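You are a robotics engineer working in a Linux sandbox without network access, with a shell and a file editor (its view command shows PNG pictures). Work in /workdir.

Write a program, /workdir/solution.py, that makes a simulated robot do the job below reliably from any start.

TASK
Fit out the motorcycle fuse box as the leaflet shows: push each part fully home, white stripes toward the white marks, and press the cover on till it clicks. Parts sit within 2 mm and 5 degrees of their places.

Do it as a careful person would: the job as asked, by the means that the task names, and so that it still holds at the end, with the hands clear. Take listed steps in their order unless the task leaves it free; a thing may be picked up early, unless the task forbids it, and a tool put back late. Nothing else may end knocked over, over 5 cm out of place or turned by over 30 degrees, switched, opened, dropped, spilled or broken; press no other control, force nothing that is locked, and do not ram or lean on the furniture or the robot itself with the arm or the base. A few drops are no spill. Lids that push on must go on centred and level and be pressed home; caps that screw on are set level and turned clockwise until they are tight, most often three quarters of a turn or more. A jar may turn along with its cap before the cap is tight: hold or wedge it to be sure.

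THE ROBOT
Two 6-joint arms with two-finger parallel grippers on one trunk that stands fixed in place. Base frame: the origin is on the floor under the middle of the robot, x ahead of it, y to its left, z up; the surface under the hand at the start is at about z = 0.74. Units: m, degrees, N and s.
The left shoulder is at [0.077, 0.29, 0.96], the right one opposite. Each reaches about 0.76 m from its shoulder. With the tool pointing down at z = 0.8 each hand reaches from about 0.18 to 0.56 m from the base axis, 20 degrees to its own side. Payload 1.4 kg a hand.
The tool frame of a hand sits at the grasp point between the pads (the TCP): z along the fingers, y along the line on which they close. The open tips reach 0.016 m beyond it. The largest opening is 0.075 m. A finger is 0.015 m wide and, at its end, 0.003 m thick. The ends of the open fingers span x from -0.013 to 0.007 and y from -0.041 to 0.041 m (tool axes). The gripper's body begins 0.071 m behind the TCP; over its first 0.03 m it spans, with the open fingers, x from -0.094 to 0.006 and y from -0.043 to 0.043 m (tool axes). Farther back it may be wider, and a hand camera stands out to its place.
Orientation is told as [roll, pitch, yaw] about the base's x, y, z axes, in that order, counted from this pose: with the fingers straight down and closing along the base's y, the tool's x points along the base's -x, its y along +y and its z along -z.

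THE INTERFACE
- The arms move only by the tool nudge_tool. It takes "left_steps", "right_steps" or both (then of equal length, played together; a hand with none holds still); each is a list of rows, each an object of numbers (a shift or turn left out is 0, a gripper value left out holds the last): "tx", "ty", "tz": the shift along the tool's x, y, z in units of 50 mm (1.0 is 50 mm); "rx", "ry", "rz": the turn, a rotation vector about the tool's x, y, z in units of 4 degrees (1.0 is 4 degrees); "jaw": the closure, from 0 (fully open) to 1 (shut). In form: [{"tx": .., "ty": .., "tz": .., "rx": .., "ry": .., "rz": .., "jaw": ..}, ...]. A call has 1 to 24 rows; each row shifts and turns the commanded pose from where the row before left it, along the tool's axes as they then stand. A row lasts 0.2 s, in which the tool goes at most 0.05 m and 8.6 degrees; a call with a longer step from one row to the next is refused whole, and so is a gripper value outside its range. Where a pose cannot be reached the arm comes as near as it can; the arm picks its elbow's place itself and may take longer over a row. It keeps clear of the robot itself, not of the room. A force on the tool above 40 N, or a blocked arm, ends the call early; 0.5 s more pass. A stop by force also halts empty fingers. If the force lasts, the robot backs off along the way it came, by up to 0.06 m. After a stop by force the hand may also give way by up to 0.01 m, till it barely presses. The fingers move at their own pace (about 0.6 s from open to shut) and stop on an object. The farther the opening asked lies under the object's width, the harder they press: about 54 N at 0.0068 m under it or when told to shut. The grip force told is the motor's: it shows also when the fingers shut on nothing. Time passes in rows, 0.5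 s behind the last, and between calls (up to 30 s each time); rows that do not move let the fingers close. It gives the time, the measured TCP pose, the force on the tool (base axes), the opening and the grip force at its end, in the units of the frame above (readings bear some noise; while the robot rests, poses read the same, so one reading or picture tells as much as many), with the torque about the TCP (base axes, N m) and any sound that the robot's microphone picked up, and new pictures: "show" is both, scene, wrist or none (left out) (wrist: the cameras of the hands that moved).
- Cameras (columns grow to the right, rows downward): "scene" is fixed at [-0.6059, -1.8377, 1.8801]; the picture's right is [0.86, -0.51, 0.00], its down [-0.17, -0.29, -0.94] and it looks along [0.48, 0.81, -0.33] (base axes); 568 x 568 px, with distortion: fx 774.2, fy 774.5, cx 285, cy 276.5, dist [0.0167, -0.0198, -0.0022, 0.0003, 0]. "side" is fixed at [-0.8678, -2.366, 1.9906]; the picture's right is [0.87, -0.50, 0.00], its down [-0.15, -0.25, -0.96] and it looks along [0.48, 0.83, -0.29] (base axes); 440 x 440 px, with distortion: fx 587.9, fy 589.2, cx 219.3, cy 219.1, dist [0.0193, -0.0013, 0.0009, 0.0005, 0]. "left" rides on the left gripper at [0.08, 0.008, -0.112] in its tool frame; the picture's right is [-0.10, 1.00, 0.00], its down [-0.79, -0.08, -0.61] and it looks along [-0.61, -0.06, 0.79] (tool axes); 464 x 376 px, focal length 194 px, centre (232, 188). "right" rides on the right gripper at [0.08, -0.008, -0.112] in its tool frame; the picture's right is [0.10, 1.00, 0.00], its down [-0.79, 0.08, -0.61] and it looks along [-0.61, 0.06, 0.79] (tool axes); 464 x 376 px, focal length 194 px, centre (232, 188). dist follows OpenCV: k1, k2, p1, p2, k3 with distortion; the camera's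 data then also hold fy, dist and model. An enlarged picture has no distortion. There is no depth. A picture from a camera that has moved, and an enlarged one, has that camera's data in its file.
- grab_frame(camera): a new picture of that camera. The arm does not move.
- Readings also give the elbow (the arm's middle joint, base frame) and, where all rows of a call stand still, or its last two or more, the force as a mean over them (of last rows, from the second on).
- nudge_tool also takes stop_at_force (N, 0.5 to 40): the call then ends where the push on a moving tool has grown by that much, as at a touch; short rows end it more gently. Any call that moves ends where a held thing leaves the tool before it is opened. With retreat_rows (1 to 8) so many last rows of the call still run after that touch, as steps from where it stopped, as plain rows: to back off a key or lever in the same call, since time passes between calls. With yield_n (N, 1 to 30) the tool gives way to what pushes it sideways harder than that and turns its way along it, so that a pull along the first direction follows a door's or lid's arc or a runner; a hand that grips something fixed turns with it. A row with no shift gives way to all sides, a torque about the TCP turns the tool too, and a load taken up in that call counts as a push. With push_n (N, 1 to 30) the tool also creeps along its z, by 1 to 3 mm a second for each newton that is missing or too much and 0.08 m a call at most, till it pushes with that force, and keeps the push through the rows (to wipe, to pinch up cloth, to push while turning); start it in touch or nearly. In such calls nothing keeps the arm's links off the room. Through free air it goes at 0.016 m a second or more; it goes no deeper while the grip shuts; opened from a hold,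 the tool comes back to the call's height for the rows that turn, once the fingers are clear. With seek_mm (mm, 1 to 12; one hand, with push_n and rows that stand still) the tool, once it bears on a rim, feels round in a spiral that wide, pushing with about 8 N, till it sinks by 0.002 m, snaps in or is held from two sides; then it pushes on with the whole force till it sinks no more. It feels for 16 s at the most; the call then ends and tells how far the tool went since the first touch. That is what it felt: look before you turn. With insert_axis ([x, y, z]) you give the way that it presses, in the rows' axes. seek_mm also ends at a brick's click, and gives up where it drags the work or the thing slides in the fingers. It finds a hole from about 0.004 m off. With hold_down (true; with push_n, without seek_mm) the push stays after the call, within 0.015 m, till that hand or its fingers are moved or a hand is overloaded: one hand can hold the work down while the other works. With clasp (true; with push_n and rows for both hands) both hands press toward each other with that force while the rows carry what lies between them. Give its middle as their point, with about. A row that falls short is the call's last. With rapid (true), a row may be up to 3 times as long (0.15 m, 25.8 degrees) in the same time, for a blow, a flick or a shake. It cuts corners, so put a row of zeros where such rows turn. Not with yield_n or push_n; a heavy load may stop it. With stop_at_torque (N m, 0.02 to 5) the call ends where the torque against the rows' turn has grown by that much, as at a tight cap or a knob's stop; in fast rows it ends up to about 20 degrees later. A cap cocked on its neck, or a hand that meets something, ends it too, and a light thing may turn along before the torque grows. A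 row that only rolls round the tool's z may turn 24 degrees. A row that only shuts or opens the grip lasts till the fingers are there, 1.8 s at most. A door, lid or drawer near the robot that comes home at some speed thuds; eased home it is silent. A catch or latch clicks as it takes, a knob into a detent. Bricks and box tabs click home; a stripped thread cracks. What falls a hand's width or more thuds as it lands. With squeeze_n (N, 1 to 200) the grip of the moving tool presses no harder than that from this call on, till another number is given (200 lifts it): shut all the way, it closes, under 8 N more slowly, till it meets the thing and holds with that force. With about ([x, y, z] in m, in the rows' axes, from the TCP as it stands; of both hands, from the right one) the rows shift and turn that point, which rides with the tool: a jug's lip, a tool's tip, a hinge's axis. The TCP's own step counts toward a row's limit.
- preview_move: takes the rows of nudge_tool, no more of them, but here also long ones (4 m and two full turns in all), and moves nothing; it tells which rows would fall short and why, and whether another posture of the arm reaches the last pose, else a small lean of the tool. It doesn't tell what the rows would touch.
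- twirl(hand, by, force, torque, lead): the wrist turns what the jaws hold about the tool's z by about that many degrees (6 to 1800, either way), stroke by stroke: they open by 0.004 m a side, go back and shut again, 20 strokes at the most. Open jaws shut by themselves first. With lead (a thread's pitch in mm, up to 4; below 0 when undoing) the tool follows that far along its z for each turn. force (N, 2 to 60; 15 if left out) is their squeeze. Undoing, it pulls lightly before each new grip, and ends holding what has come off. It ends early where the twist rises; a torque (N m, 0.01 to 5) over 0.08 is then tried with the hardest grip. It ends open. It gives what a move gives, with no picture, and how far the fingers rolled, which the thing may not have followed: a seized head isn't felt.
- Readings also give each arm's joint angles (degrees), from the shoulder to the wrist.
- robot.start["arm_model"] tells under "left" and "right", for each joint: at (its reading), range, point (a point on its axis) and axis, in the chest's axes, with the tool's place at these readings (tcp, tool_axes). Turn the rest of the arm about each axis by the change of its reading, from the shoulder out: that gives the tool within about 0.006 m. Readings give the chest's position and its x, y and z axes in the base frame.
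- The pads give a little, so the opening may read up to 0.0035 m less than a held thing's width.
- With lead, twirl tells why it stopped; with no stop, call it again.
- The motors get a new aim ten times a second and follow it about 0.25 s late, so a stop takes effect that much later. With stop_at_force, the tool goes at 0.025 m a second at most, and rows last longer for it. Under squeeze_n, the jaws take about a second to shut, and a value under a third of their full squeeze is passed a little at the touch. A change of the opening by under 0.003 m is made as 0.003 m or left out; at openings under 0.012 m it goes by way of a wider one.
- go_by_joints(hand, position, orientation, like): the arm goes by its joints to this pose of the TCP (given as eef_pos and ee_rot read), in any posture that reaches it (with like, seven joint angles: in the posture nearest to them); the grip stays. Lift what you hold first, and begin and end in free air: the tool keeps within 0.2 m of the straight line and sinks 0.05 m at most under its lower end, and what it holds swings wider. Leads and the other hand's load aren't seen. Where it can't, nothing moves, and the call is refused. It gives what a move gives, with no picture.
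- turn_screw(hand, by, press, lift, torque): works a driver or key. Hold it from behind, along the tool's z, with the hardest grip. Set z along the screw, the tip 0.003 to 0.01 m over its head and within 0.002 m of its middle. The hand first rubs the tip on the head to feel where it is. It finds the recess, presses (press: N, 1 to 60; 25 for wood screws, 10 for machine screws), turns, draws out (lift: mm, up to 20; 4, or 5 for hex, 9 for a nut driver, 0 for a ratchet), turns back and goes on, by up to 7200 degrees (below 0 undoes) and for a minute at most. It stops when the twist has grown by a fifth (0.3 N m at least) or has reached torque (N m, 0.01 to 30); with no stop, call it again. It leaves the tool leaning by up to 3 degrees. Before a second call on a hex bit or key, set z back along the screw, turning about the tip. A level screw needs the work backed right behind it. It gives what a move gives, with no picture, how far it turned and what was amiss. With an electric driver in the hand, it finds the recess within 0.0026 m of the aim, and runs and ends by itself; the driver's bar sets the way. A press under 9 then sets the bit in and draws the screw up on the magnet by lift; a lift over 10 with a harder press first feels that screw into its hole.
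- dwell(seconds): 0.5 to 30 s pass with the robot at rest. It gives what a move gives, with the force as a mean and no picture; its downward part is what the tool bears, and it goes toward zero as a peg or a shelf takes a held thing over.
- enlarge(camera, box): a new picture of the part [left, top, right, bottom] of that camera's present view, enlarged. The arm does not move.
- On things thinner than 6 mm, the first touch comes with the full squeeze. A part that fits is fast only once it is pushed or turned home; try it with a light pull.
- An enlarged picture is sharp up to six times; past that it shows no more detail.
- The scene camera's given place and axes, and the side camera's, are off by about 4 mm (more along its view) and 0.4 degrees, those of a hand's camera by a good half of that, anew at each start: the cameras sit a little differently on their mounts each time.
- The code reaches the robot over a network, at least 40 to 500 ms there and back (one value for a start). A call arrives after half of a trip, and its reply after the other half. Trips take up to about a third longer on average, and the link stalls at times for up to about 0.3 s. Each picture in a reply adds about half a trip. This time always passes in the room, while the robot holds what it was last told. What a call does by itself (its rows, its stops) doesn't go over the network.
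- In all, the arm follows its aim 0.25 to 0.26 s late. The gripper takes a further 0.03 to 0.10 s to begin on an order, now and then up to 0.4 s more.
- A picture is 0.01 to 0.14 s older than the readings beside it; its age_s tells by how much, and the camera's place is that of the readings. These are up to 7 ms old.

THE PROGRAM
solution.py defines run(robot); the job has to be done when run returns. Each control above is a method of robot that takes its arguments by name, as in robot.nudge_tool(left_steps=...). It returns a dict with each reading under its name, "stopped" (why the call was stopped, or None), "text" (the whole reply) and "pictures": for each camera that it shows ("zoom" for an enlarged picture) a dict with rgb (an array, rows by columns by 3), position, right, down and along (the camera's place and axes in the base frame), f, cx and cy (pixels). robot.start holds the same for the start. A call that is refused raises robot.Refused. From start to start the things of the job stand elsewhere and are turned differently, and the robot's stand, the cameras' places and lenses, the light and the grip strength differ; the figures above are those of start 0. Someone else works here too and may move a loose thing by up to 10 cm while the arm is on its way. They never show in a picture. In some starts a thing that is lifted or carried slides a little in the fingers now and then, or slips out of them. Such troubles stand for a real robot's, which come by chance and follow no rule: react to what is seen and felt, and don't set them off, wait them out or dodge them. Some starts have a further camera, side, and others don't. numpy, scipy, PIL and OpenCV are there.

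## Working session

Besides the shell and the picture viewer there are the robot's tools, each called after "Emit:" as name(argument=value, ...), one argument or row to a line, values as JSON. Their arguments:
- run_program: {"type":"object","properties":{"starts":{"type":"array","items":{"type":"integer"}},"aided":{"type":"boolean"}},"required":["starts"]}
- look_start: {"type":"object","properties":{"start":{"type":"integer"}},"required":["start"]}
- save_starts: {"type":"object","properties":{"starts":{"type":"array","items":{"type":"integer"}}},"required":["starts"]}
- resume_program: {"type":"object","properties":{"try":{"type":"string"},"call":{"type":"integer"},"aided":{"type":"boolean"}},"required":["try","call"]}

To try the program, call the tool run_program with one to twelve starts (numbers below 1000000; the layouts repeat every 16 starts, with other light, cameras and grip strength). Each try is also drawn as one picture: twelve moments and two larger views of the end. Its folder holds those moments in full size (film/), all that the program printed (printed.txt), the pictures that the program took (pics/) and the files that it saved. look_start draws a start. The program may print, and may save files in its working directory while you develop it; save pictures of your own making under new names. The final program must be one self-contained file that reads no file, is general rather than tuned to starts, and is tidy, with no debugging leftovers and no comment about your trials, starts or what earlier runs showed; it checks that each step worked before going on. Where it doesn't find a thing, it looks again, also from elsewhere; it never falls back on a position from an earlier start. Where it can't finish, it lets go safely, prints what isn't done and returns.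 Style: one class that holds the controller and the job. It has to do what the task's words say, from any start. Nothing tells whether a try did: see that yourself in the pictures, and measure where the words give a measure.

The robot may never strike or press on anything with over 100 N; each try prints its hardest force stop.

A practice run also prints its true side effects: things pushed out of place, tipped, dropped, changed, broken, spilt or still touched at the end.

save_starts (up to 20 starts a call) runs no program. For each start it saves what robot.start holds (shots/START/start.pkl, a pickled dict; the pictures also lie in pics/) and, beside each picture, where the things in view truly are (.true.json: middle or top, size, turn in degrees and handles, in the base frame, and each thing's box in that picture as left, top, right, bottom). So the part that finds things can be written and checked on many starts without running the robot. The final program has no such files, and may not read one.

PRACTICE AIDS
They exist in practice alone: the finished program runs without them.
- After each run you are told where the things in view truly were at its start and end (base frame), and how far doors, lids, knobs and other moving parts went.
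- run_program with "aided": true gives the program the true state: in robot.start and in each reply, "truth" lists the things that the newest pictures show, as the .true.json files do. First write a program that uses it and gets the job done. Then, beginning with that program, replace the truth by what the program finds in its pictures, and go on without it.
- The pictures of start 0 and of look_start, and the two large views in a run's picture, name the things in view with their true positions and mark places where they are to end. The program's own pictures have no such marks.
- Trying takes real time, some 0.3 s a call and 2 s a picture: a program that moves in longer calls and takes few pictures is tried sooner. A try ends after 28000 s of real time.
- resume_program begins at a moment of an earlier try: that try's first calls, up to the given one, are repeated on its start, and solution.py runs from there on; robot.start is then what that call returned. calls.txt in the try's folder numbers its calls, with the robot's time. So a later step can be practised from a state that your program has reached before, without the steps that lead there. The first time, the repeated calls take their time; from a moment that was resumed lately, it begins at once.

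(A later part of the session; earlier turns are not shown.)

```bash
cd /workdir; cat src/i_plan.py; cat src/j_track.py
```

```text
    # ------------------------------------------------------------ planning

    def strain(self, hand, poses):
        """A cost that grows near the joints' limits and near postures that failed, and is infinite out of reach."""
        spare = self.spare(hand, poses)
        cost = (1 - spare / (20 * DEG)).clip(0) ** 2
        for own, links in self.shunned:
            if own is hand:
                cost = cost + np.exp(-(((self.links_for(hand, poses) - links) / (20 * DEG)) ** 2).sum(axis=-1))
        return np.where(spare > 2 * DEG, cost, np.inf)

    def access(self, hand, place, width, things):
        """The cost of coming down on a tool pose from above, and the opening that there is room for."""
        strain = self.strain(hand, np.array([place, shifted(place, RISE * EZ)])).max()
        if np.isfinite(strain):
            for extra, cost in ((14, 0), (9, 0.3), (5, 1.0)):
                opening = min(width + extra * MM, 0.075)
                gap = self.clearance(hand, place, things, opening)
                if gap > 0.2 * MM:
                    return strain + cost, opening
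        return np.inf, None

    def pick_access(self, hand, part, place, hold, things):
        """Like access, for a hold on a part at this pose, and dearer where the camera will not see the part."""
        cost, opening = self.access(hand, place @ hold.pose, hold.width, things)
        if np.isfinite(cost):
            eye, middle = (place @ hold.pose @ hand.eye)[:3, 3], apply(place, part.middle[None])
            cost += sum(0.7 * hidden_by(things, eye + rise * EZ, middle)[0] for rise in (RISE, NEAR))
        return cost, opening

    def seat_cost(self, part, hold):
        """How ill a hold suits pushing a part in."""
        if hold.pose[2, 2] > -0.45 or abs(hold.pose[2, 1]) > 0.3 or hold.area < 4:
            return np.inf
        off_centre = abs(hold.spot @ np.cross(hold.pose[:3, 1], EZ)) / (0.1 if part.kind == "cover" else 0.012)
        lean, sideways = np.arccos(min(1, -hold.pose[2, 2])) / (50 * DEG), abs(hold.pose[1, 2])
        return 40 / hold.area + lean ** 3 + 6 * sideways ** 2 + off_centre

    def seating(self, hand, part, hold):
        """The cheapest way to put a part home with this hold."""
        if hand.name not in hold.seating:
            best, grip = Record(cost=np.inf, take=None), self.seat_cost(part, hold)
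            for seat in seats_of(part) if np.isfinite(grip) else ():
                place, things = self.box.pose @ seat @ hold.pose, self.things(part, *self.hands) + self.furniture
                cost, opening = self.access(hand, place, hold.width, things)
                if grip + cost < best.cost and self.clearance(hand, place, things, hold.width) > MM:
                    best = Record(cost=grip + cost, take=None, seat=self.box.pose @ seat, opening=opening)
            hold.seating[hand.name] = best
        return hold.seating[hand.name]

    def seat_holds(self, hand, part):
        """The holds with which a hand reaches a part's seat, with their least costs, the cheapest first."""
        if not part.seat_holds:
            angles = {"flasher": range(0, 180, 20), "cover": (0,)}.get(part.kind, (0, 90))
            found = holds(part, [turn(a * DEG * EZ) @ EX for a in angles], (EZ, 1.5 * MM), -EZ, range(-56, 57, 7))
            poses, grips = np.array([hold.pose for hold in found]), [self.seat_cost(part, hold) for hold in found]
            for own in self.hands:
                costs = grips + np.min([self.strain(own, self.box.pose @ seat @ poses) for seat in seats_of(part)], axis=0)
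                order = [k for k in np.argsort(costs)[:500] if np.isfinite(costs[k])]
                marks = [apply(found[k].pose, finger_marks(found[k].width + 5 * MM)) for k in order]
                part.seat_holds[own.name] = Record(costs=costs[order], holds=[found[k] for k in order],
                                                   marks=np.array(marks, np.float32).reshape(-1, *finger_marks(0).shape))
        return part.seat_holds[hand.name]

    def finger_gap(self, giver, give, take):
        """How near the hands come to each other while a part changes from one hold to the other."""
        taker, least = self.other(giver), 1.0
        for loose_give, back_give, loose_take, back_take in (
                (0, 0, 0, 0), (0, 0, 10, 0), (8, 0, 0, 0), (0, 0, 10, 14), (8, 14, 0, 0), (0, 0, 10, 30), (8, 30, 0, 0)):
            gap = gaps(self.gripper(giver, give.width + loose_give * MM), drawn_back(give.pose, back_give * MM),
                       self.gripper(taker, take.width + loose_take * MM), drawn_back(take.pose, back_take * MM))
            least = min(least, (gap - HAND_MARGINS - HAND_MARGINS[:, None]).min())
            if least < MM:
                break
        return least

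    def meeting(self, giver, part, give, take):
        """A pose of the part in free air at which both hands reach it with these holds, and its cost."""
        taker = self.other(giver)
        spots = np.array(list(itertools.product((0.36, 0.43), (-0.1, 0, 0.1), (TABLE + 0.09, TABLE + 0.15))))
        places = np.tile(np.eye(4), (len(spots) * len(TURNS), 1, 1))
        places[:, :3, :3], places[:, :3, 3] = np.tile(TURNS, (len(spots), 1, 1)), np.repeat(spots, len(TURNS), axis=0)
        costs = 4 * (places[:, 2, 3] - TABLE - 0.09)
        for hand, hold in ((giver, give), (taker, take)):
            for back in (0, RISE):
                costs = costs + self.strain(hand, places @ drawn_back(hold.pose, back)) / 2
                places, costs = places[np.isfinite(costs)], costs[np.isfinite(costs)]
            sights = places[:, :3, :3] @ unit(part.shape.middle - (hold.pose @ hand.eye)[:3, 3])
            costs = costs + 0.25 * (1 + sights[:, 2])
        things = self.things(part, *self.hands) + self.furniture + [LOW_AIR]
        for k in np.argsort(costs)[:25]:
            tools = places[k] @ give.pose, places[k] @ take.pose
            if (self.arms_apart(giver, self.links_for(giver, tools[0]), self.links_for(taker, tools[1])) > 0.01
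                    and all(self.clearance(hand, tool, things, 0.075) > 12 * MM
                            for hand, tool in zip((giver, taker), tools))):
                return places[k], costs[k]
        return None, np.inf

    def onward(self, hand, part, hold):
        """The cheapest way home for a part held like this: straight on, or by way of the other hand."""
        if hand.name not in hold.onward:
            taker, best, searches = self.other(hand), self.seating(hand, part, hold), 0
            takes, fingers = self.seat_holds(taker, part), self.gripper(hand, hold.width)
            count = np.searchsorted(takes.costs, best.cost - HANDING - 0.2) if part.kind != "cover" else 0
            ends = fingers.first_planes
            planes = (fingers.planes[:ends[4]] @ inverse(hold.pose)).astype(np.float32)
            near = np.maximum.reduceat(takes.marks[:count] @ planes[:, :3].T + planes[:, 3], ends[:4], axis=2)
            near = near.min(axis=(1, 2), initial=1.0)
            bounds = takes.costs[:count] + handing_cost(near)
            for k in np.argsort(bounds):
                if bounds[k] + 0.3 >= best.cost or searches == 3:
                    break
                take = takes.holds[k]
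                cost = self.seating(taker, part, take).cost
                if cost + HANDING + 0.3 >= best.cost:
                    continue
                cost += handing_cost(self.finger_gap(hand, hold, take))
                if cost + 0.3 < best.cost:
                    place, extra = self.meeting(hand, part, hold, take)
                    searches += 1
                    if cost + extra < best.cost:
                        best = Record(cost=cost + extra, take=take, meeting=place)
            hold.onward[hand.name] = best
        return hold.onward[hand.name]

    def least_onward(self, hand, part, hold):
        """About the least that the way home can cost, known without working it out."""
        if hand.name in hold.onward:
            return hold.onward[hand.name].cost
        handed = HANDING + 0.7 + self.seat_holds(self.other(hand), part).costs.min(initial=np.inf)
        return min(self.seat_cost(part, hold) + 0.1, handed)

    def table_holds(self, part, askew=False):
        """Holds for a part as it lies, with their costs. Those askew, on its corners or blades, only serve to move it."""
        up = part.pose[2, :3]
        closings = [axis for axis in (EX, EZ if part.kind == "cover" else EY) if abs(axis @ up) < 0.72]
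        if part.kind == "flasher":
            closings = [unit(np.cross(up, EZ))] if abs(up[2]) < 0.7 else [
                turn(a * DEG * EZ) @ EX for a in range(0, 180, 30)]
        square = min(closings, key=lambda axis: abs(axis @ up))
        if askew:
            closings = [turn(up * a * DEG) @ square for a in range(-80, 91, 10) if a and part.kind != "cover"]
        tilts = [way * tilt for tilt in (7, 14, 21, 28, 35, 39, 43, 47, 51, 55, 60) for way in (1, -1)] + [0]
        found = []
        for hold in holds(part, closings, (up, (part.shape.corners @ up).min() + 0.5 * MM), -up, tilts):
            hold.askew, along = askew, hold.pose[:3, 1] @ square
            wedge = 2 * abs(along) * np.sqrt(abs(1 - along ** 2)) * overhang(part, hold) if askew else 0
            if hold.width < 0.069 and wedge < 12 * MM:
                lean = np.arccos(np.clip(-hold.pose[:3, 2] @ up, -1, 1))
                found.append((20 / hold.area + np.linalg.norm(hold.spot) / (4 * part.shape.radius)
                              + (lean / (60 * DEG)) ** 2 + 0.5 * askew + wedge / (5 * MM), hold))
        return found

    def picks(self, place, found):
        """The (cost, hand, hold) that are in reach for a part at this pose, the cheapest first."""
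        picks = []
        for hand in self.hands if found else ():
            strains = self.strain(hand, place @ np.array([hold.pose for _, hold in found]))
            picks += [(cost, strain, hand, hold) for (cost, hold), strain in zip(found, strains) if np.isfinite(strain)]
        return [(cost, hand, hold) for cost, _, hand, hold in sorted(picks, key=lambda p: p[0] + p[1])]

    def best_pick(self, part, place, found, limit=np.inf):
        """The cheapest of these holds with which a part at this pose gets home."""
        things, best = self.things(part, *self.hands) + self.furniture, None
        for cost, hand, hold in self.picks(place, found):
            least = cost + self.least_onward(hand, part, hold)
            if least < limit:
                extra, opening = self.pick_access(hand, part, place, hold, things)
                if least + extra < limit and cost + extra + self.onward(hand, part, hold).cost < limit:
                    limit = cost + extra + self.onward(hand, part, hold).cost
                    best = Record(cost=limit, hand=hand, hold=hold, opening=opening)
        return best

    def free_places(self, part, up):
        """Poses in which a part can be laid on the free table in front of the robot, and what each costs."""
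        things = self.things(part, *self.hands) + self.furniture[2:]
        reach = round(part.shape.radius / MM)
        yard = shape([drum([(reach, 0), (reach, 30)], sides=8)])
        spots = [(room(yard, pose(None, (x, y, TABLE)), things).min(), x, y)
                 for x in np.arange(0.3, 0.5, 0.03) for y in np.arange(-0.33, 0.34, 0.03)]
        spots = [(max(0, 1 - gap / 0.05) + 1.5 * abs(y) + 3 * abs(x - 0.37), x, y) for gap, x, y in spots if gap > 0.008]
        spots = sorted(spots)[:40]
        turned = [resting(part, up, yaw) for yaw in np.arange(24) * 15 * DEG]
        return (np.array([shifted(place, (x, y, TABLE)) for _, x, y in spots for place in turned]),
                np.repeat([cost for cost, _, _ in spots], len(turned)))

    def first_picks(self, part, place, found, count=8):
        """Some unlike ways to get hold of a part at this pose, whatever comes next."""
        things, firsts = self.things(part, *self.hands) + self.furniture, []
        for cost, hand, hold in self.picks(place, found):
            if all(hand is not f.hand or apart(f.hold.pose, hold.pose)[1] > 25 * DEG for f in firsts):
                extra, opening = self.pick_access(hand, part, place, hold, things)
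                if np.isfinite(extra):
                    firsts.append(Record(cost=cost + extra, hand=hand, hold=hold, opening=opening))
            if len(firsts) == count:
                break
        return firsts

    def best_move(self, part, firsts, found):
        """Of these picks the one, and the place to lay the part flat if any, from which it gets home most cheaply."""
        if not firsts:
            return None
        places, costs = self.free_places(part, stable_up(part, part.pose))
        things = self.things(part, *self.hands) + self.furniture
        values, limit, table = np.full(len(places), UNPLANNED), np.inf, self.furniture[1:2]
        for cost, hold in sorted(found, key=lambda f: f[0]):
            for hand in self.hands:
                if cost + self.least_onward(hand, part, hold) < limit:
                    strains = self.strain(hand, places @ hold.pose)
                    if np.isfinite(self.access(hand, places[strains.argmin()] @ hold.pose, hold.width, table)[0]):
                        totals = cost + self.onward(hand, part, hold).cost + strains
                        values, limit = np.minimum(values, totals), min(limit, totals.min() + 0.3)
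        totals = np.array([first.cost + self.strain(first.hand, places @ first.hold.pose) for first in firsts])
        totals = totals + 0.5 * costs + values
        best, tried = None, 0
        for i, k in zip(*np.unravel_index(np.argsort(totals, axis=None)[:400], totals.shape)):
            if not np.isfinite(totals[i, k]) or tried == 12 or (best and totals[i, k] + 0.1 > best.cost):
                break
            first = firsts[i]
            extra, opening = self.access(first.hand, places[k] @ first.hold.pose, first.hold.width, things)
            if np.isfinite(extra):
                then, tried = self.best_pick(part, places[k], found, values[k] + 1.5), tried + 1
                cost = first.cost + extra + 0.5 * costs[k] + (then.cost if then else UNPLANNED)
                if not best or cost < best.cost:
                    best = Record(cost=cost, pick=first, place=places[k], opening=opening)
        return best or Record(cost=2 * UNPLANNED, pick=min(firsts, key=lambda first: first.cost), place=None)

    def fingertip_poses(self, part, point):
        """Unlike (hand, tool pose) with which shut fingertips press down on a point of a part, the best first."""
        poses = TOUCHES.copy()
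        poses[:, :3, 3] += point
        things, found = self.things(part, *self.hands) + self.furniture, []
        for hand in self.hands:
            wrist = np.nan_to_num(self.links_for(hand, poses))[:, 4:]
            costs = (self.strain(hand, poses) + (np.arccos(-poses[:, 2, 2].clip(-1, 1)) / (45 * DEG)) ** 2
                     + np.abs(wrist) @ (1.5, 0.2))
            own = []
            for k in np.argsort(costs)[:min(300, np.isfinite(costs).sum())]:
                if (len(own) < 4 and all(apart(poses[k], place)[1] > 12 * DEG for _, _, place in own)
                        and self.clearance(hand, shifted(poses[k], -3 * MM * EZ), things, 0) > 0):
                    own.append((costs[k], hand, poses[k]))
            found += own
        return [(hand, place) for _, hand, place in sorted(found, key=lambda f: f[0])]

    def best_drag(self, part):
        """How to slide a part along the table with a fingertip, to where it can be picked up or is nearer."""
        found, best = self.table_holds(part) + self.table_holds(part, askew=True), None
        others = self.things(part, *self.hands) + self.furniture[2:]
        things, start = others + self.furniture[:2], room(part.shape, part.pose, others).min()
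        top = np.r_[apply(part.pose, part.middle)[:2], apply(part.pose, part.body)[:, 2].max()]
        touches = self.fingertip_poses(part, top)
        for length, way in itertools.product((0.03, 0.05, 0.08), range(60, 301, 15)):
            shift = length * turn(way * DEG * EZ) @ EX
            steps = np.linspace(0.2, 1.1, 6)[:, None] * shift
            free = [room(part.shape, shifted(part.pose, step), others).min() for step in steps]
            if min(free) < min(start - MM, 2 * MM):
                continue
            for hand, touch in touches:
                if all(self.spare(hand, shifted(touch, step)) > 0
                       and self.clearance(hand, shifted(touch, step), things, 0) > 0 for step in steps):
                    firsts = self.first_picks(part, shifted(part.pose, shift), found, 3)
                    distance = min(np.linalg.norm(top + shift - shoulder(side)) for side in SIDES.values())
                    cost = (sum(([first.cost for first in firsts] + [5] * 3)[:3]) + 10 * distance + 10 * length
                            + 3 * max(0, 1 - free[-1] / 0.02))
                    if not best or cost < best.cost:
                        best = Record(cost=cost, hand=hand, touch=touch, shift=shift)
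                    break
        return best

    # ------------------------------------------------------------ measuring parts

    def close_up(self, hand, part, place, margin=0.045):
        view = self.look(hand, apply(place, part.shape.middle), 2 * part.shape.radius + margin)
        view.blockers = self.things(part)
        return view

    def refit(self, part, place, view, prior, doubt, starts=None):
        """Fits a part that lies within doubt metres of a pose, across the line of sight."""
        scale = view.f / np.linalg.norm(place[:3, 3] - view.camera[:3, 3])
        found = sorted((slide_search(part.shape, start, view, doubt * scale, 3) for start in starts or [place]),
                       key=lambda f: -f[0])
        return max((fit_edges(part.shape, start, [view], prior, place, CLOSING_IN, 4)
                    for start in [place] + [start for _, start in found[:4]]), key=evidence)

    def track(self, hand, part, place, prior, doubt, sure=True):
        """The pose of a part that should lie near this one, as a hand's camera sees it unless it is hidden."""
        fit = self.refit(part, place, self.close_up(hand, part, place), prior, doubt)
        if convincing(part, fit):
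            return fit.pose
        if sure and fit.count > FEW_EDGES:
            raise Trouble("the part is not where it was")
        return place

    def still_holds(self, hand):
        return self.opening(hand) > max(0.4 * hand.width, hand.width - 5.5 * MM)

    def check_grasp(self, hand):
        """Measures how the part lies in the fingers, where it may have slid or turned."""
        part, tool = hand.load, self.tool(hand)
        if not self.still_holds(hand):
            raise Trouble("the part has left the fingers")
        place = self.place_of(part)
        view, prior = self.close_up(hand, part, place), belief((2, 0.5, 2), (1.5, 6, 1.5), tool)
        fit = best_roll(part, self.refit(part, place, view, prior, 4 * MM), view, prior)
        if not convincing(part, fit):
            pivot = pose(None, apply(place, part.shape.middle))
            starts = [pivot @ pose(turn(tool[:3, 1] * a * DEG)) @ inverse(pivot) @ place for a in range(-60, 61, 10)]
            fit = self.refit(part, place, view, belief((6, 0.7, 6), (3, 30, 3), tool), 12 * MM, starts)
        if convincing(part, fit):
            hand.grasp = inverse(tool) @ fit.pose
            if apart(place, fit.pose)[1] > 15 * DEG:
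                raise Trouble("it lies turned in the fingers")
        return convincing(part, fit)

    def watch(self, hand, part, seat):
        """Puts a hand where its camera sees the part go into this seat, from another side than the first hand."""
        worker = self.other(hand)
        above = shifted(seat, (2 * MM - part.shape.corners[:, 2].min()) * EZ)
        tool = above @ inverse(worker.grasp)
        point, own = seat[:3, 3] + 0.01 * EZ, (tool @ worker.eye)[:3, 3]
        poses = self.viewpoints(hand, point, (0.19, 0.24))
        poses = poses[np.linalg.norm(poses[:, :3, 3] - tool[:3, 3], axis=1) > 0.06]
        eyes = (poses @ hand.eye)[:, :3, 3]
        things = self.things(part, *self.hands) + [(self.gripper(worker), tool)]
        marks = apply(above, np.vstack([part.shape.corners[::3], part.shape.corners[::5] * (1, 1, 0)]))
        merits = {}
        for eye in eyes:
            key = tuple(np.round(eye, 4))
            if key not in merits:
                way = unit(eye - point)
                merits[key] = (np.linalg.norm(np.cross(way, unit(own - point))) - 2 * abs(way[2] - 0.62)
                               - 2 * hidden_by(things, eye, marks).mean() - 3 * np.linalg.norm(eye - point))
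        merit = np.array([merits[tuple(np.round(eye, 4))] for eye in eyes]) - self.strain(hand, poses)
        things += self.furniture + [LOW_AIR, (self.gripper(worker), shifted(tool, RISE * EZ))]
        worker_links = self.links_for(worker, tool)
        free = (place for place in poses[np.argsort(-merit)[:200]]
                if self.clearance(hand, place, things, 0.075) > 20 * MM
                and self.arms_apart(hand, self.links_for(hand, place), worker_links) > 0.015)
        return self.go_to_first(hand, free, 0.075)

    def place_over_box(self, part, hands, leeway=0.0):
        """Where a part is over the box, up to leeway higher than thought, as cameras see both at once; or None."""
        place, found = self.place_of(part), None
        spread = (1.5, 1.5, 1.5 + leeway / MM)
        info = belief(spread, 1.5)
        for hand in hands:
            view = self.look(hand, place[:3, 3], 2 * part.shape.radius + 0.07)
            view.blockers = self.things(self.box)
            box = fit_edges(self.box.shape, self.box.pose, [view], belief(1.5, 0.2), reaches=(12, 8, 6, 4, 3, 2, 2))
            doubt = 1.2
            if box.support > 0.6 and box.count > 30:
                view.camera, doubt = self.box.pose @ inverse(box.pose) @ view.camera, 0.25
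            view.blockers = self.things(part)
            starts = [shifted(place, rise * EZ + slide * place[:3, 1]) for rise in np.arange(0, leeway + MM, 3 * MM)
                      for slide in ((0, -5 * MM, 5 * MM) if part.kind == "cover" else (0,))]
            fit = self.refit(part, place, view, belief(spread, 2), 3 * MM, starts)
            if convincing(part, fit):
                seen = np.linalg.inv(np.linalg.inv(fit.info) + np.linalg.inv(belief(doubt, 0.4)))
                # Depth is seen badly, and from the hand that holds it the cover's end is much like the box's rim.
                vague = np.zeros((2, 6))
                vague[0, :3] = 1.5 * MM * unit(place[:3, 3] - view.camera[:3, 3])
                vague[1, :3] = 5 * MM * place[:3, 1] * (part.kind == "cover" and hand.load is part and len(hands) > 1)
                seen = np.linalg.inv(np.linalg.inv(seen) + vague.T @ vague)
                info = info + seen
                found = place = nudged(place, np.linalg.solve(info, seen @ twist_to(place, fit.pose)))
        return found

    def measure_over(self, hand, goal, cameras, leeway=0.0):
        """Measures the held part over the box. Gives the twist from a goal to the part."""
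        place = self.place_over_box(hand.load, cameras, leeway)
        if place is not None:
            hand.grasp = inverse(self.tool(hand)) @ place
        elif not self.check_grasp(hand):
            raise Trouble("the part is not seen in the fingers")
        return twist_to(goal, self.place_of(hand.load))
```

```bash
cd /workdir; cat src/a_math.py src/b_arm.py src/c_shape.py; cat dev/st.py; cat dev/dbg.py dev/e20.py
```

```text
import contextlib
import functools
import itertools
from types import SimpleNamespace as Record

import cv2
import numpy as np
from scipy.spatial import ConvexHull
from scipy.spatial.transform import Rotation

MM = 0.001
DEG = np.pi / 180
EX, EY, EZ = np.eye(3)


# ---------------------------------------------------------------- poses

def turn(vector):
    """Rotation matrix of a rotation vector."""
    return cv2.Rodrigues(np.asarray(vector, float))[0]


def turn_of(matrix):
    """Rotation vector of a rotation matrix or pose."""
    return Rotation.from_matrix(matrix[:3, :3]).as_rotvec()


def pose(rotation=None, position=None):
    out = np.eye(4)
    if rotation is not None:
        out[:3, :3] = rotation
    if position is not None:
        out[:3, 3] = position
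    return out


def inverse(m):
    return pose(m[:3, :3].T, -m[:3, :3].T @ m[:3, 3])


def apply(m, points):
    return np.asarray(points) @ m[:3, :3].T + m[:3, 3]


def shifted(m, shift):
    return pose(m[:3, :3], m[:3, 3] + shift)


def nudged(m, twist):
    """The pose shifted by twist[:3] and turned about its own origin by twist[3:]."""
    return pose(turn(twist[3:]) @ m[:3, :3], m[:3, 3] + twist[:3])


def twist_to(a, b):
    """The twist with which nudged(a, twist) is b."""
    return np.r_[b[:3, 3] - a[:3, 3], turn_of(b[:3, :3] @ a[:3, :3].T)]


def apart(a, b):
    """Distance and angle between two poses."""
    twist = twist_to(a, b)
    return np.linalg.norm(twist[:3]), np.linalg.norm(twist[3:])


def unit(vector):
    vector = np.asarray(vector, float)
    return vector / (np.linalg.norm(vector, axis=-1, keepdims=True) + 1e-12)


def frame(y_axis, z_axis):
    """Rotation matrix with these y and z axes."""
    z_axis = unit(z_axis)
    x_axis = unit(np.cross(y_axis, z_axis))
    return np.array([x_axis, np.cross(z_axis, x_axis), z_axis]).T



# ---------------------------------------------------------------- the arms

SIDES = {"left": 1, "right": -1}
LIMITS = np.array([[-148, -88, -58, -88, -88, -118], [148, 118, 85, 88, 88, 118]]) * DEG
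LINKS = [((0, 0, 0), EZ), ((0.02, 0, 0), EY), ((0, 0, 0.264), EY), ((0.245, 0, 0.06), EY),
         ((0.074, 0, 0), EZ), ((0, 0, 0), EX)]
FLANGE = pose(np.array([[0, 0, 1], [0, 1, 0], [-1, 0, 0]]), (0.1663, 0, -0.044))
FINGERS_DOWN = np.diag([-1.0, 1.0, -1.0])
PARKED = np.array([35, 5, 5, 70, 0, 0]) * DEG
STOPS = LIMITS + np.array([[-1.7, -1.7, -14, -1.7, -1.7, -1.7], [1.7] * 6]) * DEG
SLACK = np.array([0.16, 0.35, 0.12, 0.58, 0.56, 0.54]) * DEG        # how far a link trails its command
GIVE = np.array([0.28, 0.2, 0.2, 1.5, 4.5, 3.0]) * DEG              # how far a link yields to 1 N m
PLAY = np.array([0.13, 0.08, 0.02, 0.05, 0.05, 0.05]) * DEG         # how far a link trails its motor

# How large an arm's errors may be: the shift and turn of its base, its joints' zeros, the shift and turn of its tool.
ARM_DOUBTS = np.r_[np.full(3, 25 * MM), np.array([0.15, 0.15, 0.1, 3, 0.8, 0.8, 3, 2, 2]) * DEG,
                   np.full(3, 1.5 * MM), np.full(3, 0.25 * DEG)]


def shoulder(side):
    return np.array([0.06, 0.3 * side, 0.96])


def arm_chain(side, joints):
    """The tool's pose, and a point and the direction of each joint's axis."""
    rotation, point, points, axes = np.eye(3), shoulder(side), [], []
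    for (offset, axis), angle in zip(LINKS, joints):
        point = point + rotation @ offset
        points.append(point)
        axes.append(rotation @ axis)
        rotation = rotation @ turn(axis * angle)
    return pose(rotation, point) @ FLANGE, np.array(points), np.array(axes)


def arm_pose(side, joints):
    return arm_chain(side, joints)[0]


def arm_joints(side, poses):
    """Joint angles, elbow up, for one tool pose or a stack of them; not-a-number where the arm is too short."""
    x, y, z, place = (np.moveaxis(poses[..., :3, k], -1, 0) for k in range(4))
    wrist = ((place - 0.1663 * z - 0.044 * x).T - shoulder(side)).T
    swing = np.arctan2(wrist[1], wrist[0])
    cos, sin = np.cos(swing), np.sin(swing)
    pitch = np.arctan2(-z[2], cos * z[0] + sin * z[1])
    yaw = np.arcsin(np.clip(cos * z[1] - sin * z[0], -1, 1))
    normal = np.array([cos * np.sin(pitch), sin * np.sin(pitch), np.cos(pitch)])
    roll = np.arctan2((normal * y).sum(axis=0), -(normal * x).sum(axis=0))
    out = np.hypot(wrist[0], wrist[1]) - 0.02 - 0.074 * np.cos(pitch)
    up = wrist[2] + 0.074 * np.sin(pitch)
    upper, fore = 0.264, np.hypot(0.245, 0.06)
    bend = (out ** 2 + up ** 2 - upper ** 2 - fore ** 2) / (2 * upper * fore)
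    bend = np.where(np.abs(bend) <= 1, np.arccos(np.clip(bend, -1, 1)), np.nan)
    lean = np.arctan2(out, up) - np.arctan2(fore * np.sin(bend), upper + fore * np.cos(bend))
    elbow = bend - np.arctan2(0.245, 0.06)
    return np.stack([swing, lean, elbow, pitch - lean - elbow, yaw, roll], axis=-1)


def read_pose(reading, name):
    angles = Rotation.from_euler("xyz", reading[name + "_ee_rot"], degrees=True)
    return pose(angles.as_matrix() @ FINGERS_DOWN, reading[name + "_eef_pos"])


def camera_pose(picture):
    axes = np.array([picture["right"], picture["down"], picture["along"]]).T
    return pose(Rotation.from_matrix(axes).as_matrix(), picture["position"])


def rows_between(a, b):
    """The row of nudge_tool that takes the commanded pose from a to b."""
    step = inverse(a) @ b
    values = np.r_[step[:3, 3] / 0.05, turn_of(step) / (4 * DEG)]
    return dict(zip(("tx", "ty", "tz", "rx", "ry", "rz"), map(float, values)))


def jaw_for(opening):
    return float(np.clip(1 - opening / 0.075, 0, 1))

# ---------------------------------------------------------------- shapes, made of convex pieces

def piece(points, paint=None):
    """A convex solid, or a flat patch, from its corners in mm. Only painted pieces are looked for."""
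    points = np.unique(np.round(np.array(points, float), 6), axis=0) * MM
    planes = None
    if np.ptp(points, axis=0).min() > 1e-6:
        planes = np.unique(np.round(ConvexHull(points).equations, 7), axis=0)
    return Record(points=points, planes=planes, paint=paint)


def block(xs, ys, zs, paint=None, bevel=0.0):
    """A block between these bounds in mm, with bevelled edges."""
    points = []
    for ends in itertools.product((0, 1), repeat=3):
        corner = np.array([bounds[end] for bounds, end in zip((xs, ys, zs), ends)], float)
        inward = bevel * (1 - 2 * np.array(ends))
        points += [corner + inward * (1 - axis) for axis in np.eye(3)]
    return piece(points, paint)


def around(middle, size):
    return middle - size / 2, middle + size / 2


def drum(rings, paint=None, middle=(0, 0), sides=40):
    """A solid of revolution about z from its (radius, height) rings in mm."""
    angles = np.arange(sides) * 2 * np.pi / sides
    return piece([(middle[0] + r * np.cos(a), middle[1] + r * np.sin(a), z)
                  for r, z in rings for a in angles], paint)


def shape(pieces, slants=()):
    """A rigid thing. Slants are the normals of its large faces that lie askew."""
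    solids = [p for p in pieces if p.planes is not None]
    corners = np.vstack([p.points for p in solids])
    middle = (corners.min(axis=0) + corners.max(axis=0)) / 2
    return Record(pieces=pieces, solids=solids, points=np.vstack([p.points for p in pieces]),
                  planes=np.vstack([p.planes for p in solids]), corners=corners,
                  first_planes=np.cumsum([0] + [len(p.planes) for p in solids[:-1]]),
                  first_corners=np.cumsum([0] + [len(p.points) for p in solids[:-1]]),
                  axes=unit([EX, EY, EZ, *slants]), middle=middle,
                  radius=np.linalg.norm(corners - middle, axis=1).max())


def gaps(a, place_a, b, place_b):
    """For each solid of shape a (rows) and of shape b (columns), a distance that they are at least apart."""
    axes_a, axes_b = a.axes @ place_a[:3, :3].T, b.axes @ place_b[:3, :3].T
    u, v = axes_a[:4, None], axes_b[:4]
    across = (u[..., [1, 2, 0]] * v[..., [2, 0, 1]] - u[..., [2, 0, 1]] * v[..., [1, 2, 0]]).reshape(-1, 3)
    lengths = np.sqrt((across ** 2).sum(axis=1))
    axes = np.vstack([axes_a, axes_b, across[lengths > 0.05] / lengths[lengths > 0.05, None]])
    spans = []
    for body, place in ((a, place_a), (b, place_b)):
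        along = apply(place, body.corners) @ axes.T
        spans.append([edge.reduceat(along, body.first_corners) for edge in (np.minimum, np.maximum)])
    (low_a, high_a), (low_b, high_b) = spans
    return np.maximum(low_a[:, None] - high_b, low_b - high_a[:, None]).max(axis=2)


def room(body, place, things):
    """How far each solid of a shape is at least from the (shape, pose) pairs, up to 0.1 m."""
    least, middle = np.full(len(body.solids), 0.1), apply(place, body.middle)
    for other, other_place in things:
        if np.linalg.norm(apply(other_place, other.middle) - middle) < body.radius + other.radius + 0.03:
            least = np.minimum(least, gaps(body, place, other, other_place).min(axis=1))
    return least


def ray_spans(body, eye, points):
    """Where rays from the eye (0) through the points (1) enter and leave each solid of a shape."""
    start = body.planes[:, :3] @ eye + body.planes[:, 3]
    slope = (points - eye) @ body.planes[:, :3].T
    slope[np.abs(slope) < 1e-12] = 1e-12
    meet = -start / slope
    enter = np.maximum.reduceat(np.where(slope < 0, meet, -9.0), body.first_planes, axis=1)
    leave = np.minimum.reduceat(np.where(slope > 0, meet, 9.0), body.first_planes, axis=1)
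    return enter, leave


def hidden_by(things, eye, points):
    """Which points are hidden from the eye by any of the (shape, pose) pairs."""
    hidden, near = np.zeros(len(points), bool), 0.03 / np.linalg.norm(points - eye, axis=1)[:, None]
    for body, place in things:
        back = inverse(place)
        enter, leave = ray_spans(body, apply(back, eye), apply(back, points))
        hidden |= ((enter < leave) & (enter < 0.998) & (enter > near)).any(axis=1)
    return hidden

import sys,os,glob,pickle,time
sys.path.insert(0,'/workdir/dev')
exec(''.join(open(f).read() for f in sorted(glob.glob('/workdir/src/*.py'))))
OFFLINE=1; os.chdir('/workdir/dev/out'); exec(open('/workdir/dev/dbg.py').read()); os.chdir('/workdir')
class Fake:
    start=None; Refused=KeyError
    def preview_move(s,**k): return {'text':''}
def load(d,n): return restore(Fake(),glob.glob('/workdir/runs/%s*/state_%04d.pkl'%(d,n))[0])
class Stop(BaseException): pass
class Replay:
    Refused=KeyError; start=None
    def __init__(s,d,n,stop=10**9):
        s.d=glob.glob('/workdir/runs/%s*'%d)[0]; s.n=n; s.stop=stop; s.R={}; f=open(s.d+'/replies.pkl','rb')
        while True:
            try: r=pickle.load(f); s.R[r[0]]=r[1:]
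            except EOFError: break
        zs=sorted(glob.glob(s.d+'/pics/*_zoom.png'),key=lambda f:int(f.split('/')[-1].split('_')[0])); s.P=dict(zip([n for n in sorted(s.R) if s.R[n][0]=='enlarge'],zs))
    def __getattr__(s,k):
        def g(**a):
            s.n+=1
            if s.n>s.stop or s.n not in s.R or s.R[s.n][0]!=k: raise Stop((s.n,k))
            r=s.R[s.n][2]
            if isinstance(r,str): raise KeyError(r)
            for c,p in r['pictures'].items(): p['rgb']=cv2.imread(s.P[s.n])[...,::-1]
            return r
        return g
def replay(d,n,stop=10**9):
    return restore(Replay(d,n,stop),glob.glob('/workdir/runs/%s*/state_%04d.pkl'%(d,n))[0])
import sys


# ================= development only
import pickle, time
np.set_printoptions(suppress=True,linewidth=220,formatter={'float':lambda x:'%g'%(round(x,2)+0)})
def tw(a,b):
    t=twist_to(a,b); return np.r_[t[:3]*1000,t[3:]/DEG].round(1)
_n=[0]
def snap(view,items,tag):
    im=cv2.resize(view.rgb.clip(0,255).astype(np.uint8),None,fx=2,fy=2,interpolation=cv2.INTER_CUBIC); bl=view.blockers
    for (body,place),col in zip(items,[(255,0,0),(0,255,0),(0,255,255),(255,0,255)]*5):
        view.blockers=[b for b in bl if b[0] is not body]; l=outline(body,place,view,2.5)
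        if l is not None:
            for u,v in np.round((l.pixels+0.5)*2-0.5).astype(int): im[v:v+2,u:u+2]=col
    view.blockers=bl; _n[0]+=1; cv2.imwrite('d%03d_%s.jpg'%(_n[0],tag.replace(' ','_')),im[...,::-1])
TN={'ignition module':'ignition module','diode':'brown diode','flasher':'flasher can','cover':'clear fuse cover'}
def truth_pose(part,t,roll=-115):
    az=(t['yaw']+{'fuse':180,'relay':180,'flasher':90}.get(part.kind,270))*DEG
    if part.kind=='cover' or t['tilt']<10: R=turn(EZ*(t['yaw']+90)*DEG)
    else:
        a={'fuse':90,'relay':-90,'flasher':roll}.get(part.kind,0)*DEG; u=np.array([np.cos(a),np.sin(a),0])
        z=np.array([np.cos(az),np.sin(az),0]); R=np.array([EZ,np.cross(z,EZ),z]).T@np.array([u,np.cross(EZ,u),EZ])
    return pose(R,np.array(t['centre'])-R@part.shape.middle)

LOG=open('trace.txt','w'); REC=None if 'OFFLINE' in globals() else open('replies.pkl','wb')
def log(*a): print(*a,file=LOG,flush=True)
def seed(c,only=False):
    LAY=pickle.load(open('/workdir/dev/out/layouts.pkl','rb')); T=c.robot.start['truth']
    k=max(range(16),key=lambda k:sum(any(np.linalg.norm(np.array(t['centre'])-u['centre'])<0.003 for u in LAY[k]) for t in T)); L=list(LAY[k])
    if k==0: L.append(dict(name='purple blade fuse',centre=[0.664,-0.16,0.742],yaw=-157.,tilt=88))
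    H=[t for t in L if 'holder' in t['name']]; t=[t for t in H if 'fuse' in t['name']]
    b=np.array(t[0]['centre'])+[0.017,-0.28,0] if t else np.array(H[0]['centre'])+[0.007,0.28,0]
    W=c.box.pose@inverse(pose(None,[b[0],b[1],TABLE])); c.W=W
    if only:
        out=[]
        for p in c.parts:
            n=TN.get(p.name,'black relay' if p.kind=='relay' else p.paint+' blade fuse'); t=[t for t in L if t['name']==n]
            if p.pose is None: out.append(p.name+' MISSING'); continue
            if not t: continue
            e=min((tw(W@truth_pose(p,u)@f,p.pose) for u in t for f in [pose(),pose(turn(np.pi*EZ))][:1+(p.kind not in KEYED)]),key=np.linalg.norm)
            if np.linalg.norm(e[:3])>5 or np.linalg.norm(e[3:])>8: out.append('%s %s'%(p.name,e))
        return out,[h.pose is not None for h in c.holders]
    for t in H: c.furniture.append((shape([block(around(0,t['size'][0]*1000),around(0,t['size'][1]*1000),(-8,8))]),W@pose(turn(EZ*t['yaw']*DEG),t['centre'])))
    0 and c.furniture.append((shape([piece([(x,y,z) for y in (-110,230) for x,z in ((168,0),(230,210),(330,0))])],[(-.96,0,.28)]),c.box.pose))
    for p in c.parts:
        n=TN.get(p.name,'black relay' if p.kind=='relay' else p.paint+' blade fuse'); t=[t for t in L if t['name']==n]
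        if t: L.remove(t[0]); p.pose=W@truth_pose(p,t[0])
def desc(h): return 'c%s z%s a%d p%s'%(np.round(h.pose[:3,1],1)+0,np.round(h.pose[:3,2],1)+0,h.area,(h.pose[:3,3]*1000).round().astype(int))
class Proxy:
    def __init__(s,robot): s.r=robot; s.start=robot.start; s.Refused=robot.Refused; s.n=0
    def __getattr__(s,k):
        f=getattr(s.r,k)
        def g(**a):
            s.n+=1
            if not REC: return f(**a)
            try: r=f(**a)
            except s.Refused as e: pickle.dump((s.n,k,a,str(e)),REC); raise
            q=dict(r); q['pictures']={c:{x:y for x,y in p.items() if x!='rgb'} for c,p in (r.get('pictures') or {}).items()}
            pickle.dump((s.n,k,a,q),REC); REC.flush(); return r
        return g
def checkpoint(c,tag=''):
    st={k:v for k,v in c.__dict__.items() if k!='robot' and not callable(v)}
    st['reading']={k:v for k,v in c.reading.items() if k!='pictures'}; st['_start']=c.robot.start
    caches=[(p,p.seat_holds) for p in c.parts]
    for p,_ in caches: p.seat_holds={}
    pickle.dump(st,open('state_%04d.pkl'%c.robot.n,'wb')); log('## call',c.robot.n,tag)
    for p,v in caches: p.seat_holds=v
def restore(robot,path):
    st=pickle.load(open(path,'rb')); c=FuseBoxFitter.__new__(FuseBoxFitter); c.robot=Proxy(robot); c.robot.start=st.pop('_start'); c.__dict__.update(st)
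    c.robot.n=int(path[-8:-4]); return c
def wrap(c,name):
    def deco(f):
        old=getattr(c,name); g=lambda *a,**k: f(old,*a,**k); g.__name__=name; setattr(c,name,g)
    return deco
def trace(c):
    @wrap(c,'refit')
    def _(old,part,place,view,*a,**k):
        f=old(part,place,view,*a,**k); who=sys._getframe(2).f_code.co_name
        if who=='review' and f.support>0.45: return f
        snap(view,[(part.shape,f.pose)],part.name[:6])
        log('  d%03d'%_n[0],who[:7],'s%.2f n%d'%(f.support,f.count),tw(place,f.pose)); return f
    @wrap(c,'call')
    def _(old,control,**a):
        r=old(control,**a); x={k:v for k,v in a.items() if 'steps' not in k}
        if control=='enlarge':
            if 'heard' in r['text']: log('  heard in look')
            return r
        known=('eef_pos','ee_rot','contact_force','mean force','_torque:','grip_width','finger_force','joint angles','_elbow','chest','clock','stopped','stops so far','joints allow','head pan')
        extra=[l[:150] for l in r['text'].split('\n') if l and not any(k in l[:32] for k in known)]
        if r['stopped'] or extra or 'push_n' in x:
            h=([h for h in c.hands if h.name+'_steps' in a] or c.hands)[0]; st=(r['stopped'] or '')[11:]
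            log('  call',c.robot.n,*['%s=%s'%(k[:7],v) for k,v in x.items()],'touch' if 'as much as was asked' in st else st[:160],extra or '',c.force(h).round(0),round(c.opening(h)*1000,1))
        return r
    @wrap(c,'search')
    def _(old,part,view,point):
        t=time.time(); f=old(part,view,point); snap(view,[(part.shape,f[0].pose)],'find '+part.name[:6]); log('  d%03d find'%_n[0],part.name,(point*1000).round()[:2],*['s%.2f e%d'%(x.support,evidence(x)) for x in f[:3]],'n%d'%f[0].count,'up',f[0].pose[2,:3].round(1),'z%.0f'%(1000*(apply(f[0].pose,part.shape.corners)[:,2].min()-TABLE)),shows_paint(view,part,f[0].pose),'%.0fs'%(time.time()-t)); return f
    @wrap(c,'bear')
    def _(old,hand,force):
        r=old(hand,force); log('  bear',force,c.force(hand).round(0),hand.load and tw(c.box.pose@hand.load.seat,c.place_of(hand.load))[:5]); return r
    @wrap(c,'settle')
    def _(old,hand,goal,*a,**k):
        out=[tw(goal,c.tool(hand))]; cm=c.command
        def command(*a,**k):
            r=cm(*a,**k); out.append(tw(goal,c.tool(hand))); return r
        c.command=command
        try: return old(hand,goal,*a,**k)
        finally: del c.command; log('  settle',*['%s%s'%(t[:3],'R'*int(np.linalg.norm(t[3:])>1.3)) for t in out])
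    @wrap(c,'close_on')
    def _(old,hand,part,hold,place):
        t=tw(hold.pose,inverse(place)@c.tool(hand)); F=c.force(hand).round(0)
        try: old(hand,part,hold,place)
        finally: snap(c.close_up(hand,part,place),[(part.shape,place),(c.gripper(hand),c.tool(hand))],'shut'); log('  d%03d shut at'%_n[0],t,F,round(c.opening(hand)*1000,1))
import sys
def steps(c):
    def note(name,show):
        @wrap(c,name)
        def _(old,*a,**k):
            log('>',name,'@%d'%c.robot.n,*show(*a,**k)); return old(*a,**k)
    note('pick_up',lambda p,k:(p.name,k.hand.name,desc(k.hold),round(k.cost,1),(p.pose[:3,3]*1000).round()))
    note('hand_over',lambda h,w:(h.name,desc(hold_at(h.load,inverse(h.grasp),h.width)),'->',desc(w.take),round(w.cost,1)))
    note('insert',lambda h,w:(h.name,desc(hold_at(h.load,inverse(h.grasp),h.width)),round(w.cost,1),(c.links_for(h,w.seat@inverse(h.grasp))/DEG).round()))
    note('lay_down',lambda h,p,o:(h.name,(p[:3,3]*1000).round()))
    note('touch_down',lambda h,p,t,*a:(h.name,p.name,(c.links_for(h,t)/DEG).round()))
    note('put_aside',lambda h:(h.name,))
    note('drag',lambda p:(p.name,))
    @wrap(c,'check_seat')
    def _(old,part,seat,cams):
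        old(part,seat,cams); log('> seat',part.name,'HOME' if part.home else 'not home',c.heard)
    @wrap(c,'recover')
    def _(old,part=None):
        import traceback; e=sys.exc_info(); log('!! TROUBLE @%d'%c.robot.n,part and part.name,str(e[1])[:200],'/'.join(f.name for f in traceback.extract_tb(e[2]) if f.name not in ('_','<lambda>','attempt')))
        old(part)
    @wrap(c,'attempt')
    def _(old,tries,step,*a,**k):
        p=k.get('part')
        if p and p.home and not p.presses: return True
        if p: checkpoint(c,p.name+' t=%d cpu=%d'%(c.reading['clock'],time.process_time()))
        return old(tries,step,*a,**k)
    @wrap(c,'place_over_box')
    def _(old,part,*a):
        r=old(part,*a); log('  over',None if r is None else min((tw(c.box.pose@s,r) for s in seats_of(part)),key=lambda t:abs(t[5]))); return r
def run(robot):
    c=FuseBoxFitter(Proxy(robot)); trace(c); steps(c); c.do_job(); log('## end t=%d cpu=%d'%(c.reading['clock'],time.process_time()))
```

```bash
cd /workdir; cat src/j_survey.py; ls runs | tail -20
```

```text
    # ------------------------------------------------------------ finding the loose things

    def overlook(self, point, distances, earlier=()):
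        """Takes a camera to where it sees a point from above, and from another side than the earlier views."""
        hand = self.hands[int(point[1] < 0)]
        self.park(self.other(hand))
        poses = self.viewpoints(hand, point, distances)
        eyes = (poses @ hand.eye)[:, :3, 3]
        ways = unit(eyes - point)
        merit = (np.minimum(ways[:, 2], 0.92) - 0.2 * self.strain(hand, poses) - np.linalg.norm(eyes - point, axis=1)
                 - 0.05 * np.abs(self.links_for(hand, poses) - hand.links).max(axis=1))
        for view in earlier:
            merit += np.minimum(np.linalg.norm(ways - unit(view.camera[:3, 3] - point), axis=1), 0.7)
        things = self.things(*self.hands) + self.furniture
        clear = (poses[k] for k in np.argsort(-merit)[:300] if poses[k, 2, 3] > TABLE + 0.09
                 and not hidden_by(things, eyes[k], np.array([point + 0.02 * unit(eyes[k] - point)]))[0])
        return hand if self.go_to_first(hand, clear, 0.075) else None

    def on_table(self, points, box_too=False):
        """Which points lie over the working part of the table, before the leaflet."""
        x, y = np.moveaxis(apply(inverse(self.box.pose), points)[..., :2], -1, 0)
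        behind, aside = np.moveaxis(apply(inverse(self.leaflet.pose), points)[..., :2], -1, 0)
        return ((points[..., 0] > 0.22) & (np.abs(y) < 0.55) & (x < 0.24) & ((behind < 0) | (np.abs(aside) > 0.21))
                & (box_too | (np.abs(x) > 0.085) | (np.abs(y) > 0.105)))

    def loose(self):
        """The things that lie about on the table, the large ones first."""
        things = [thing for thing in self.holders + self.parts if not thing.home and not self.holder_of(thing)]
        return sorted(things, key=lambda thing: (thing.kind == "flasher", -thing.shape.radius))

    def forget(self, thing):
        if self.place_of(thing) is not None:
            thing.last_seen = np.r_[apply(self.place_of(thing), thing.middle)[:2], TABLE]
        thing.pose = None

    def leads(self, view, thing):
        """Places where a view shows the thing's paint, in a patch wide enough, that no known thing explains."""
        grey = thing.paint in GREYS
        known = [other for other in self.holders + self.parts if grey or other.paint == thing.paint]
        known = [other for other in known + [self.leaflet] + [self.box] * grey if other is not thing]
        covers = [(other.shape, other.pose) for other in known if other.pose is not None]
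        covered = silhouettes(view, covers + view.hands + self.furniture[2:]).astype(np.uint8)
        shown = painted(view, thing.paint) & (cv2.dilate(covered, np.ones((3, 3))) == 0)
        sizes, step = np.sort(np.ptp(thing.body, axis=0)), 1.5 * MM
        ground = np.stack(np.broadcast_arrays(np.arange(0.2, 0.86, step)[:, None], np.arange(-0.68, 0.62, step),
                                              TABLE + 0.7 * sizes[0]), axis=-1)
        pixels, depths = project(view, ground)
        shown = sample(shown.astype(np.float32), pixels / 2 - 0.25) * (inside(view, pixels) & (abs(depths - 0.28) < 0.23))
        window = int(min(0.7 * sizes[1], 0.06) / step)
        count, labels = cv2.connectedComponents(np.uint8(cv2.blur(shown, (window, window)) > (0.72 if grey else 0.5)))
        patches = sorted((ground[labels == k] for k in range(1, count)), key=len, reverse=True)
        points = [patch.mean(axis=0) for patch in patches if len(patch) < 3 * sizes[1] * sizes[2] / step ** 2]
        return [point for point in points if self.on_table(point, not grey)]

    def guesses(self, thing, view, point, at_rest):
        """Poses in which a thing would show at a point: lying on what is there, or else turned any way."""
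        pixel, levels = project(view, point)[0], [0]
        for under, level in [(self.box, 22), (self.box, SOCKET_TOP)] + [(holder, 16) for holder in self.holders]:
            if under.pose is not None and under is not thing:
                local = apply(inverse(under.pose), at_height(view, pixel, TABLE + (level + 10) * MM))
                levels += [level] * bool((np.abs(local[:2]) < under.shape.corners[:, :2].max(axis=0)).all())
        if at_rest:
            yaws = np.arange(0, 360, 30 if thing.kind == "flasher" else 15) * DEG
            rests = [(resting(thing, up, yaw), level) for up in resting_axes(thing) for yaw in yaws for level in levels]
            rests += [(pose(turn(yaw * EZ)), level) for yaw in yaws for level in levels[1:]]
        else:
            rests = [(pose(rotation, -(thing.shape.corners @ rotation[2]).min() * EZ), levels[-1] / 2)
                     for rotation in TURNS[:900]]
        middles = [apply(rest, thing.middle) for rest, _ in rests]
        return [shifted(rest, at_height(view, pixel, TABLE + level * MM + middle[2]) - middle)
                for (rest, level), middle in zip(rests, middles)]

    def search(self, thing, view, point):
        """Unlike fits of a thing that shows near a point, the best first."""
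        points = [lead for lead in self.leads(view, thing) if np.linalg.norm(lead - point) < 0.6 * thing.shape.radius + 0.012]
        point, fits = (points or [point])[0], []
        reach = (0.25 * thing.shape.radius + 7 * MM) * view.f / np.linalg.norm(point - view.camera[:3, 3])
        for at_rest in (True, False):
            prior = belief((8, 8, 3), 15 if thing.kind == "flasher" else (3, 3, 10)) if at_rest else belief(10, 15)
            if thing.shape.radius > 0.05:
                prior = belief((8, 8, 0.4), (0.2, 0.2, 10))
            found = sorted((slide_search(thing.shape, place, view, reach, 4)
                            for place in self.guesses(thing, view, point, at_rest)), key=lambda f: -f[0])
            fits += [fit_edges(thing.shape, place, [view], prior, reaches=(12, 8, 6, 4, 3, 2, 2), spacing=4)
                     for _, place in found[:12 if at_rest else 24]]
            fits.append(best_roll(thing, max(fits, key=evidence), view, prior))
            fits.sort(key=evidence, reverse=True)
            if fits[0].support > (0.55 if thing.kind == "flasher" else 0.72) or not points or thing.paint in ("slate", "clear"):
                break
        return [fit for k, fit in enumerate(fits) if not any(alike(thing, fit.pose, other.pose) for other in fits[:k])]

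    def examine(self, thing, point):
        """Looks at a thing from near by, and from other sides till it is plain how it lies. Tells if it was there."""
        views, rivals, large = [], [], thing.shape.radius > 0.05
        for _ in range(3):
            hand = self.overlook(point, (0.27, 0.33) if large else (0.19, 0.24), views)
            if not hand:
                break
            view = self.look(hand, point, 0.4 if large and not views else 2 * thing.shape.radius + 0.07)
            view.blockers = self.things(thing)
            views.append(view)
            if rivals:
                fits = [(total, self.refit(thing, fit.pose, view, belief(2, 3), 5 * MM)) for total, fit in rivals[:4]]
            else:
                fits = [(0, fit) for fit in self.search(thing, view, point)]
            fits = sorted(((total + evidence(fit), fit) for total, fit in fits), key=lambda f: -f[0])
            total, best = fits[0]
            if (best.count > 45 and best.support > LEAST_SUPPORT.get(thing.paint, 0.64) and shows_paint(view, thing, best.pose)
                    and apply(best.pose, thing.shape.corners)[:, 2].min() > TABLE - 7 * MM):
                rivals, point = fits, apply(best.pose, thing.middle)
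                if len(fits) == 1 or total - fits[1][0] > 4 + 0.03 * best.count:
                    break
            elif not rivals and not any(np.linalg.norm(lead - point) < 0.06 for lead in self.leads(view, thing)):
                break
        if rivals:
            thing.pose = rivals[0][1].pose
        return bool(rivals)

    def review(self, view, refuted):
        """Checks the loose things that a wide view should show, and follows up its leads to missing ones."""
        for thing in self.loose():
            if thing.pose is not None:
                view.blockers = self.things(thing, *self.hands) + view.hands
                middle = apply(thing.pose, thing.middle)
                pixel, depth = project(view, middle)
                if 0 < depth < 0.4 and inside(view, pixel, 12) and not hidden_by(view.blockers, view.camera[:3, 3], middle[None])[0]:
                    fit = self.refit(thing, thing.pose, view, belief(2, 2), 6 * MM)
                    if fit.support < 0.4 and not self.examine(thing, middle):
                        self.forget(thing)
        for thing in self.loose():
            for point in self.leads(view, thing)[:3] if thing.pose is None else ():
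                if not any(kind == thing.kind + thing.paint and np.linalg.norm(point - place) < 0.02 for kind, place in refuted):
                    if self.examine(thing, point):
                        break
                    refuted.append((thing.kind + thing.paint, point))

    def survey(self, near, wanted=None):
        """Looks over the table patch by patch, from a point outward, till one thing or all of them are found."""
        cells = np.array(list(itertools.product(np.arange(0.25, 0.84, 0.025), np.arange(-0.6, 0.55, 0.025), [TABLE + 5 * MM])))
        cells = cells[self.on_table(cells)]
        distances, refuted = np.linalg.norm(cells[:, None] - cells, axis=2), []
        unseen = 1 / (1 + (np.linalg.norm(cells - near, axis=1) / (0.06 if wanted else 0.3)) ** 2)
        point = near
        for _ in range(24):
            unseen[np.linalg.norm(cells - point, axis=1) < 0.04] = 0
            hand = self.overlook(point, (0.27, 0.33), self.glances[-2:] if wanted and wanted.pose is None else ())
            if hand:
                view = self.look(hand, point, 0.38)
                pixels, depths = project(view, cells)
                hidden = hidden_by(self.things(), view.camera[:3, 3], cells)
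                unseen[inside(view, pixels, 16) & (depths < 0.45) & ~hidden] = 0
                self.glances.append(Record(camera=view.camera))
                self.review(view, refuted)
            if not unseen.any() or all(thing.pose is not None for thing in ([wanted] if wanted else self.loose())):
                return
            point = cells[(np.exp(-(distances / 0.1) ** 2) @ unseen * (unseen > 0)).argmax()]
033_start97
033_start98
033_start99
034_start112
034_start114
034_start116
034_start118
035_start116
036_start113
036_start115
036_start117
036_start119
036_start120
036_start121
036_start122
036_start123
036_start124
036_start125
036_start126
036_start127
```

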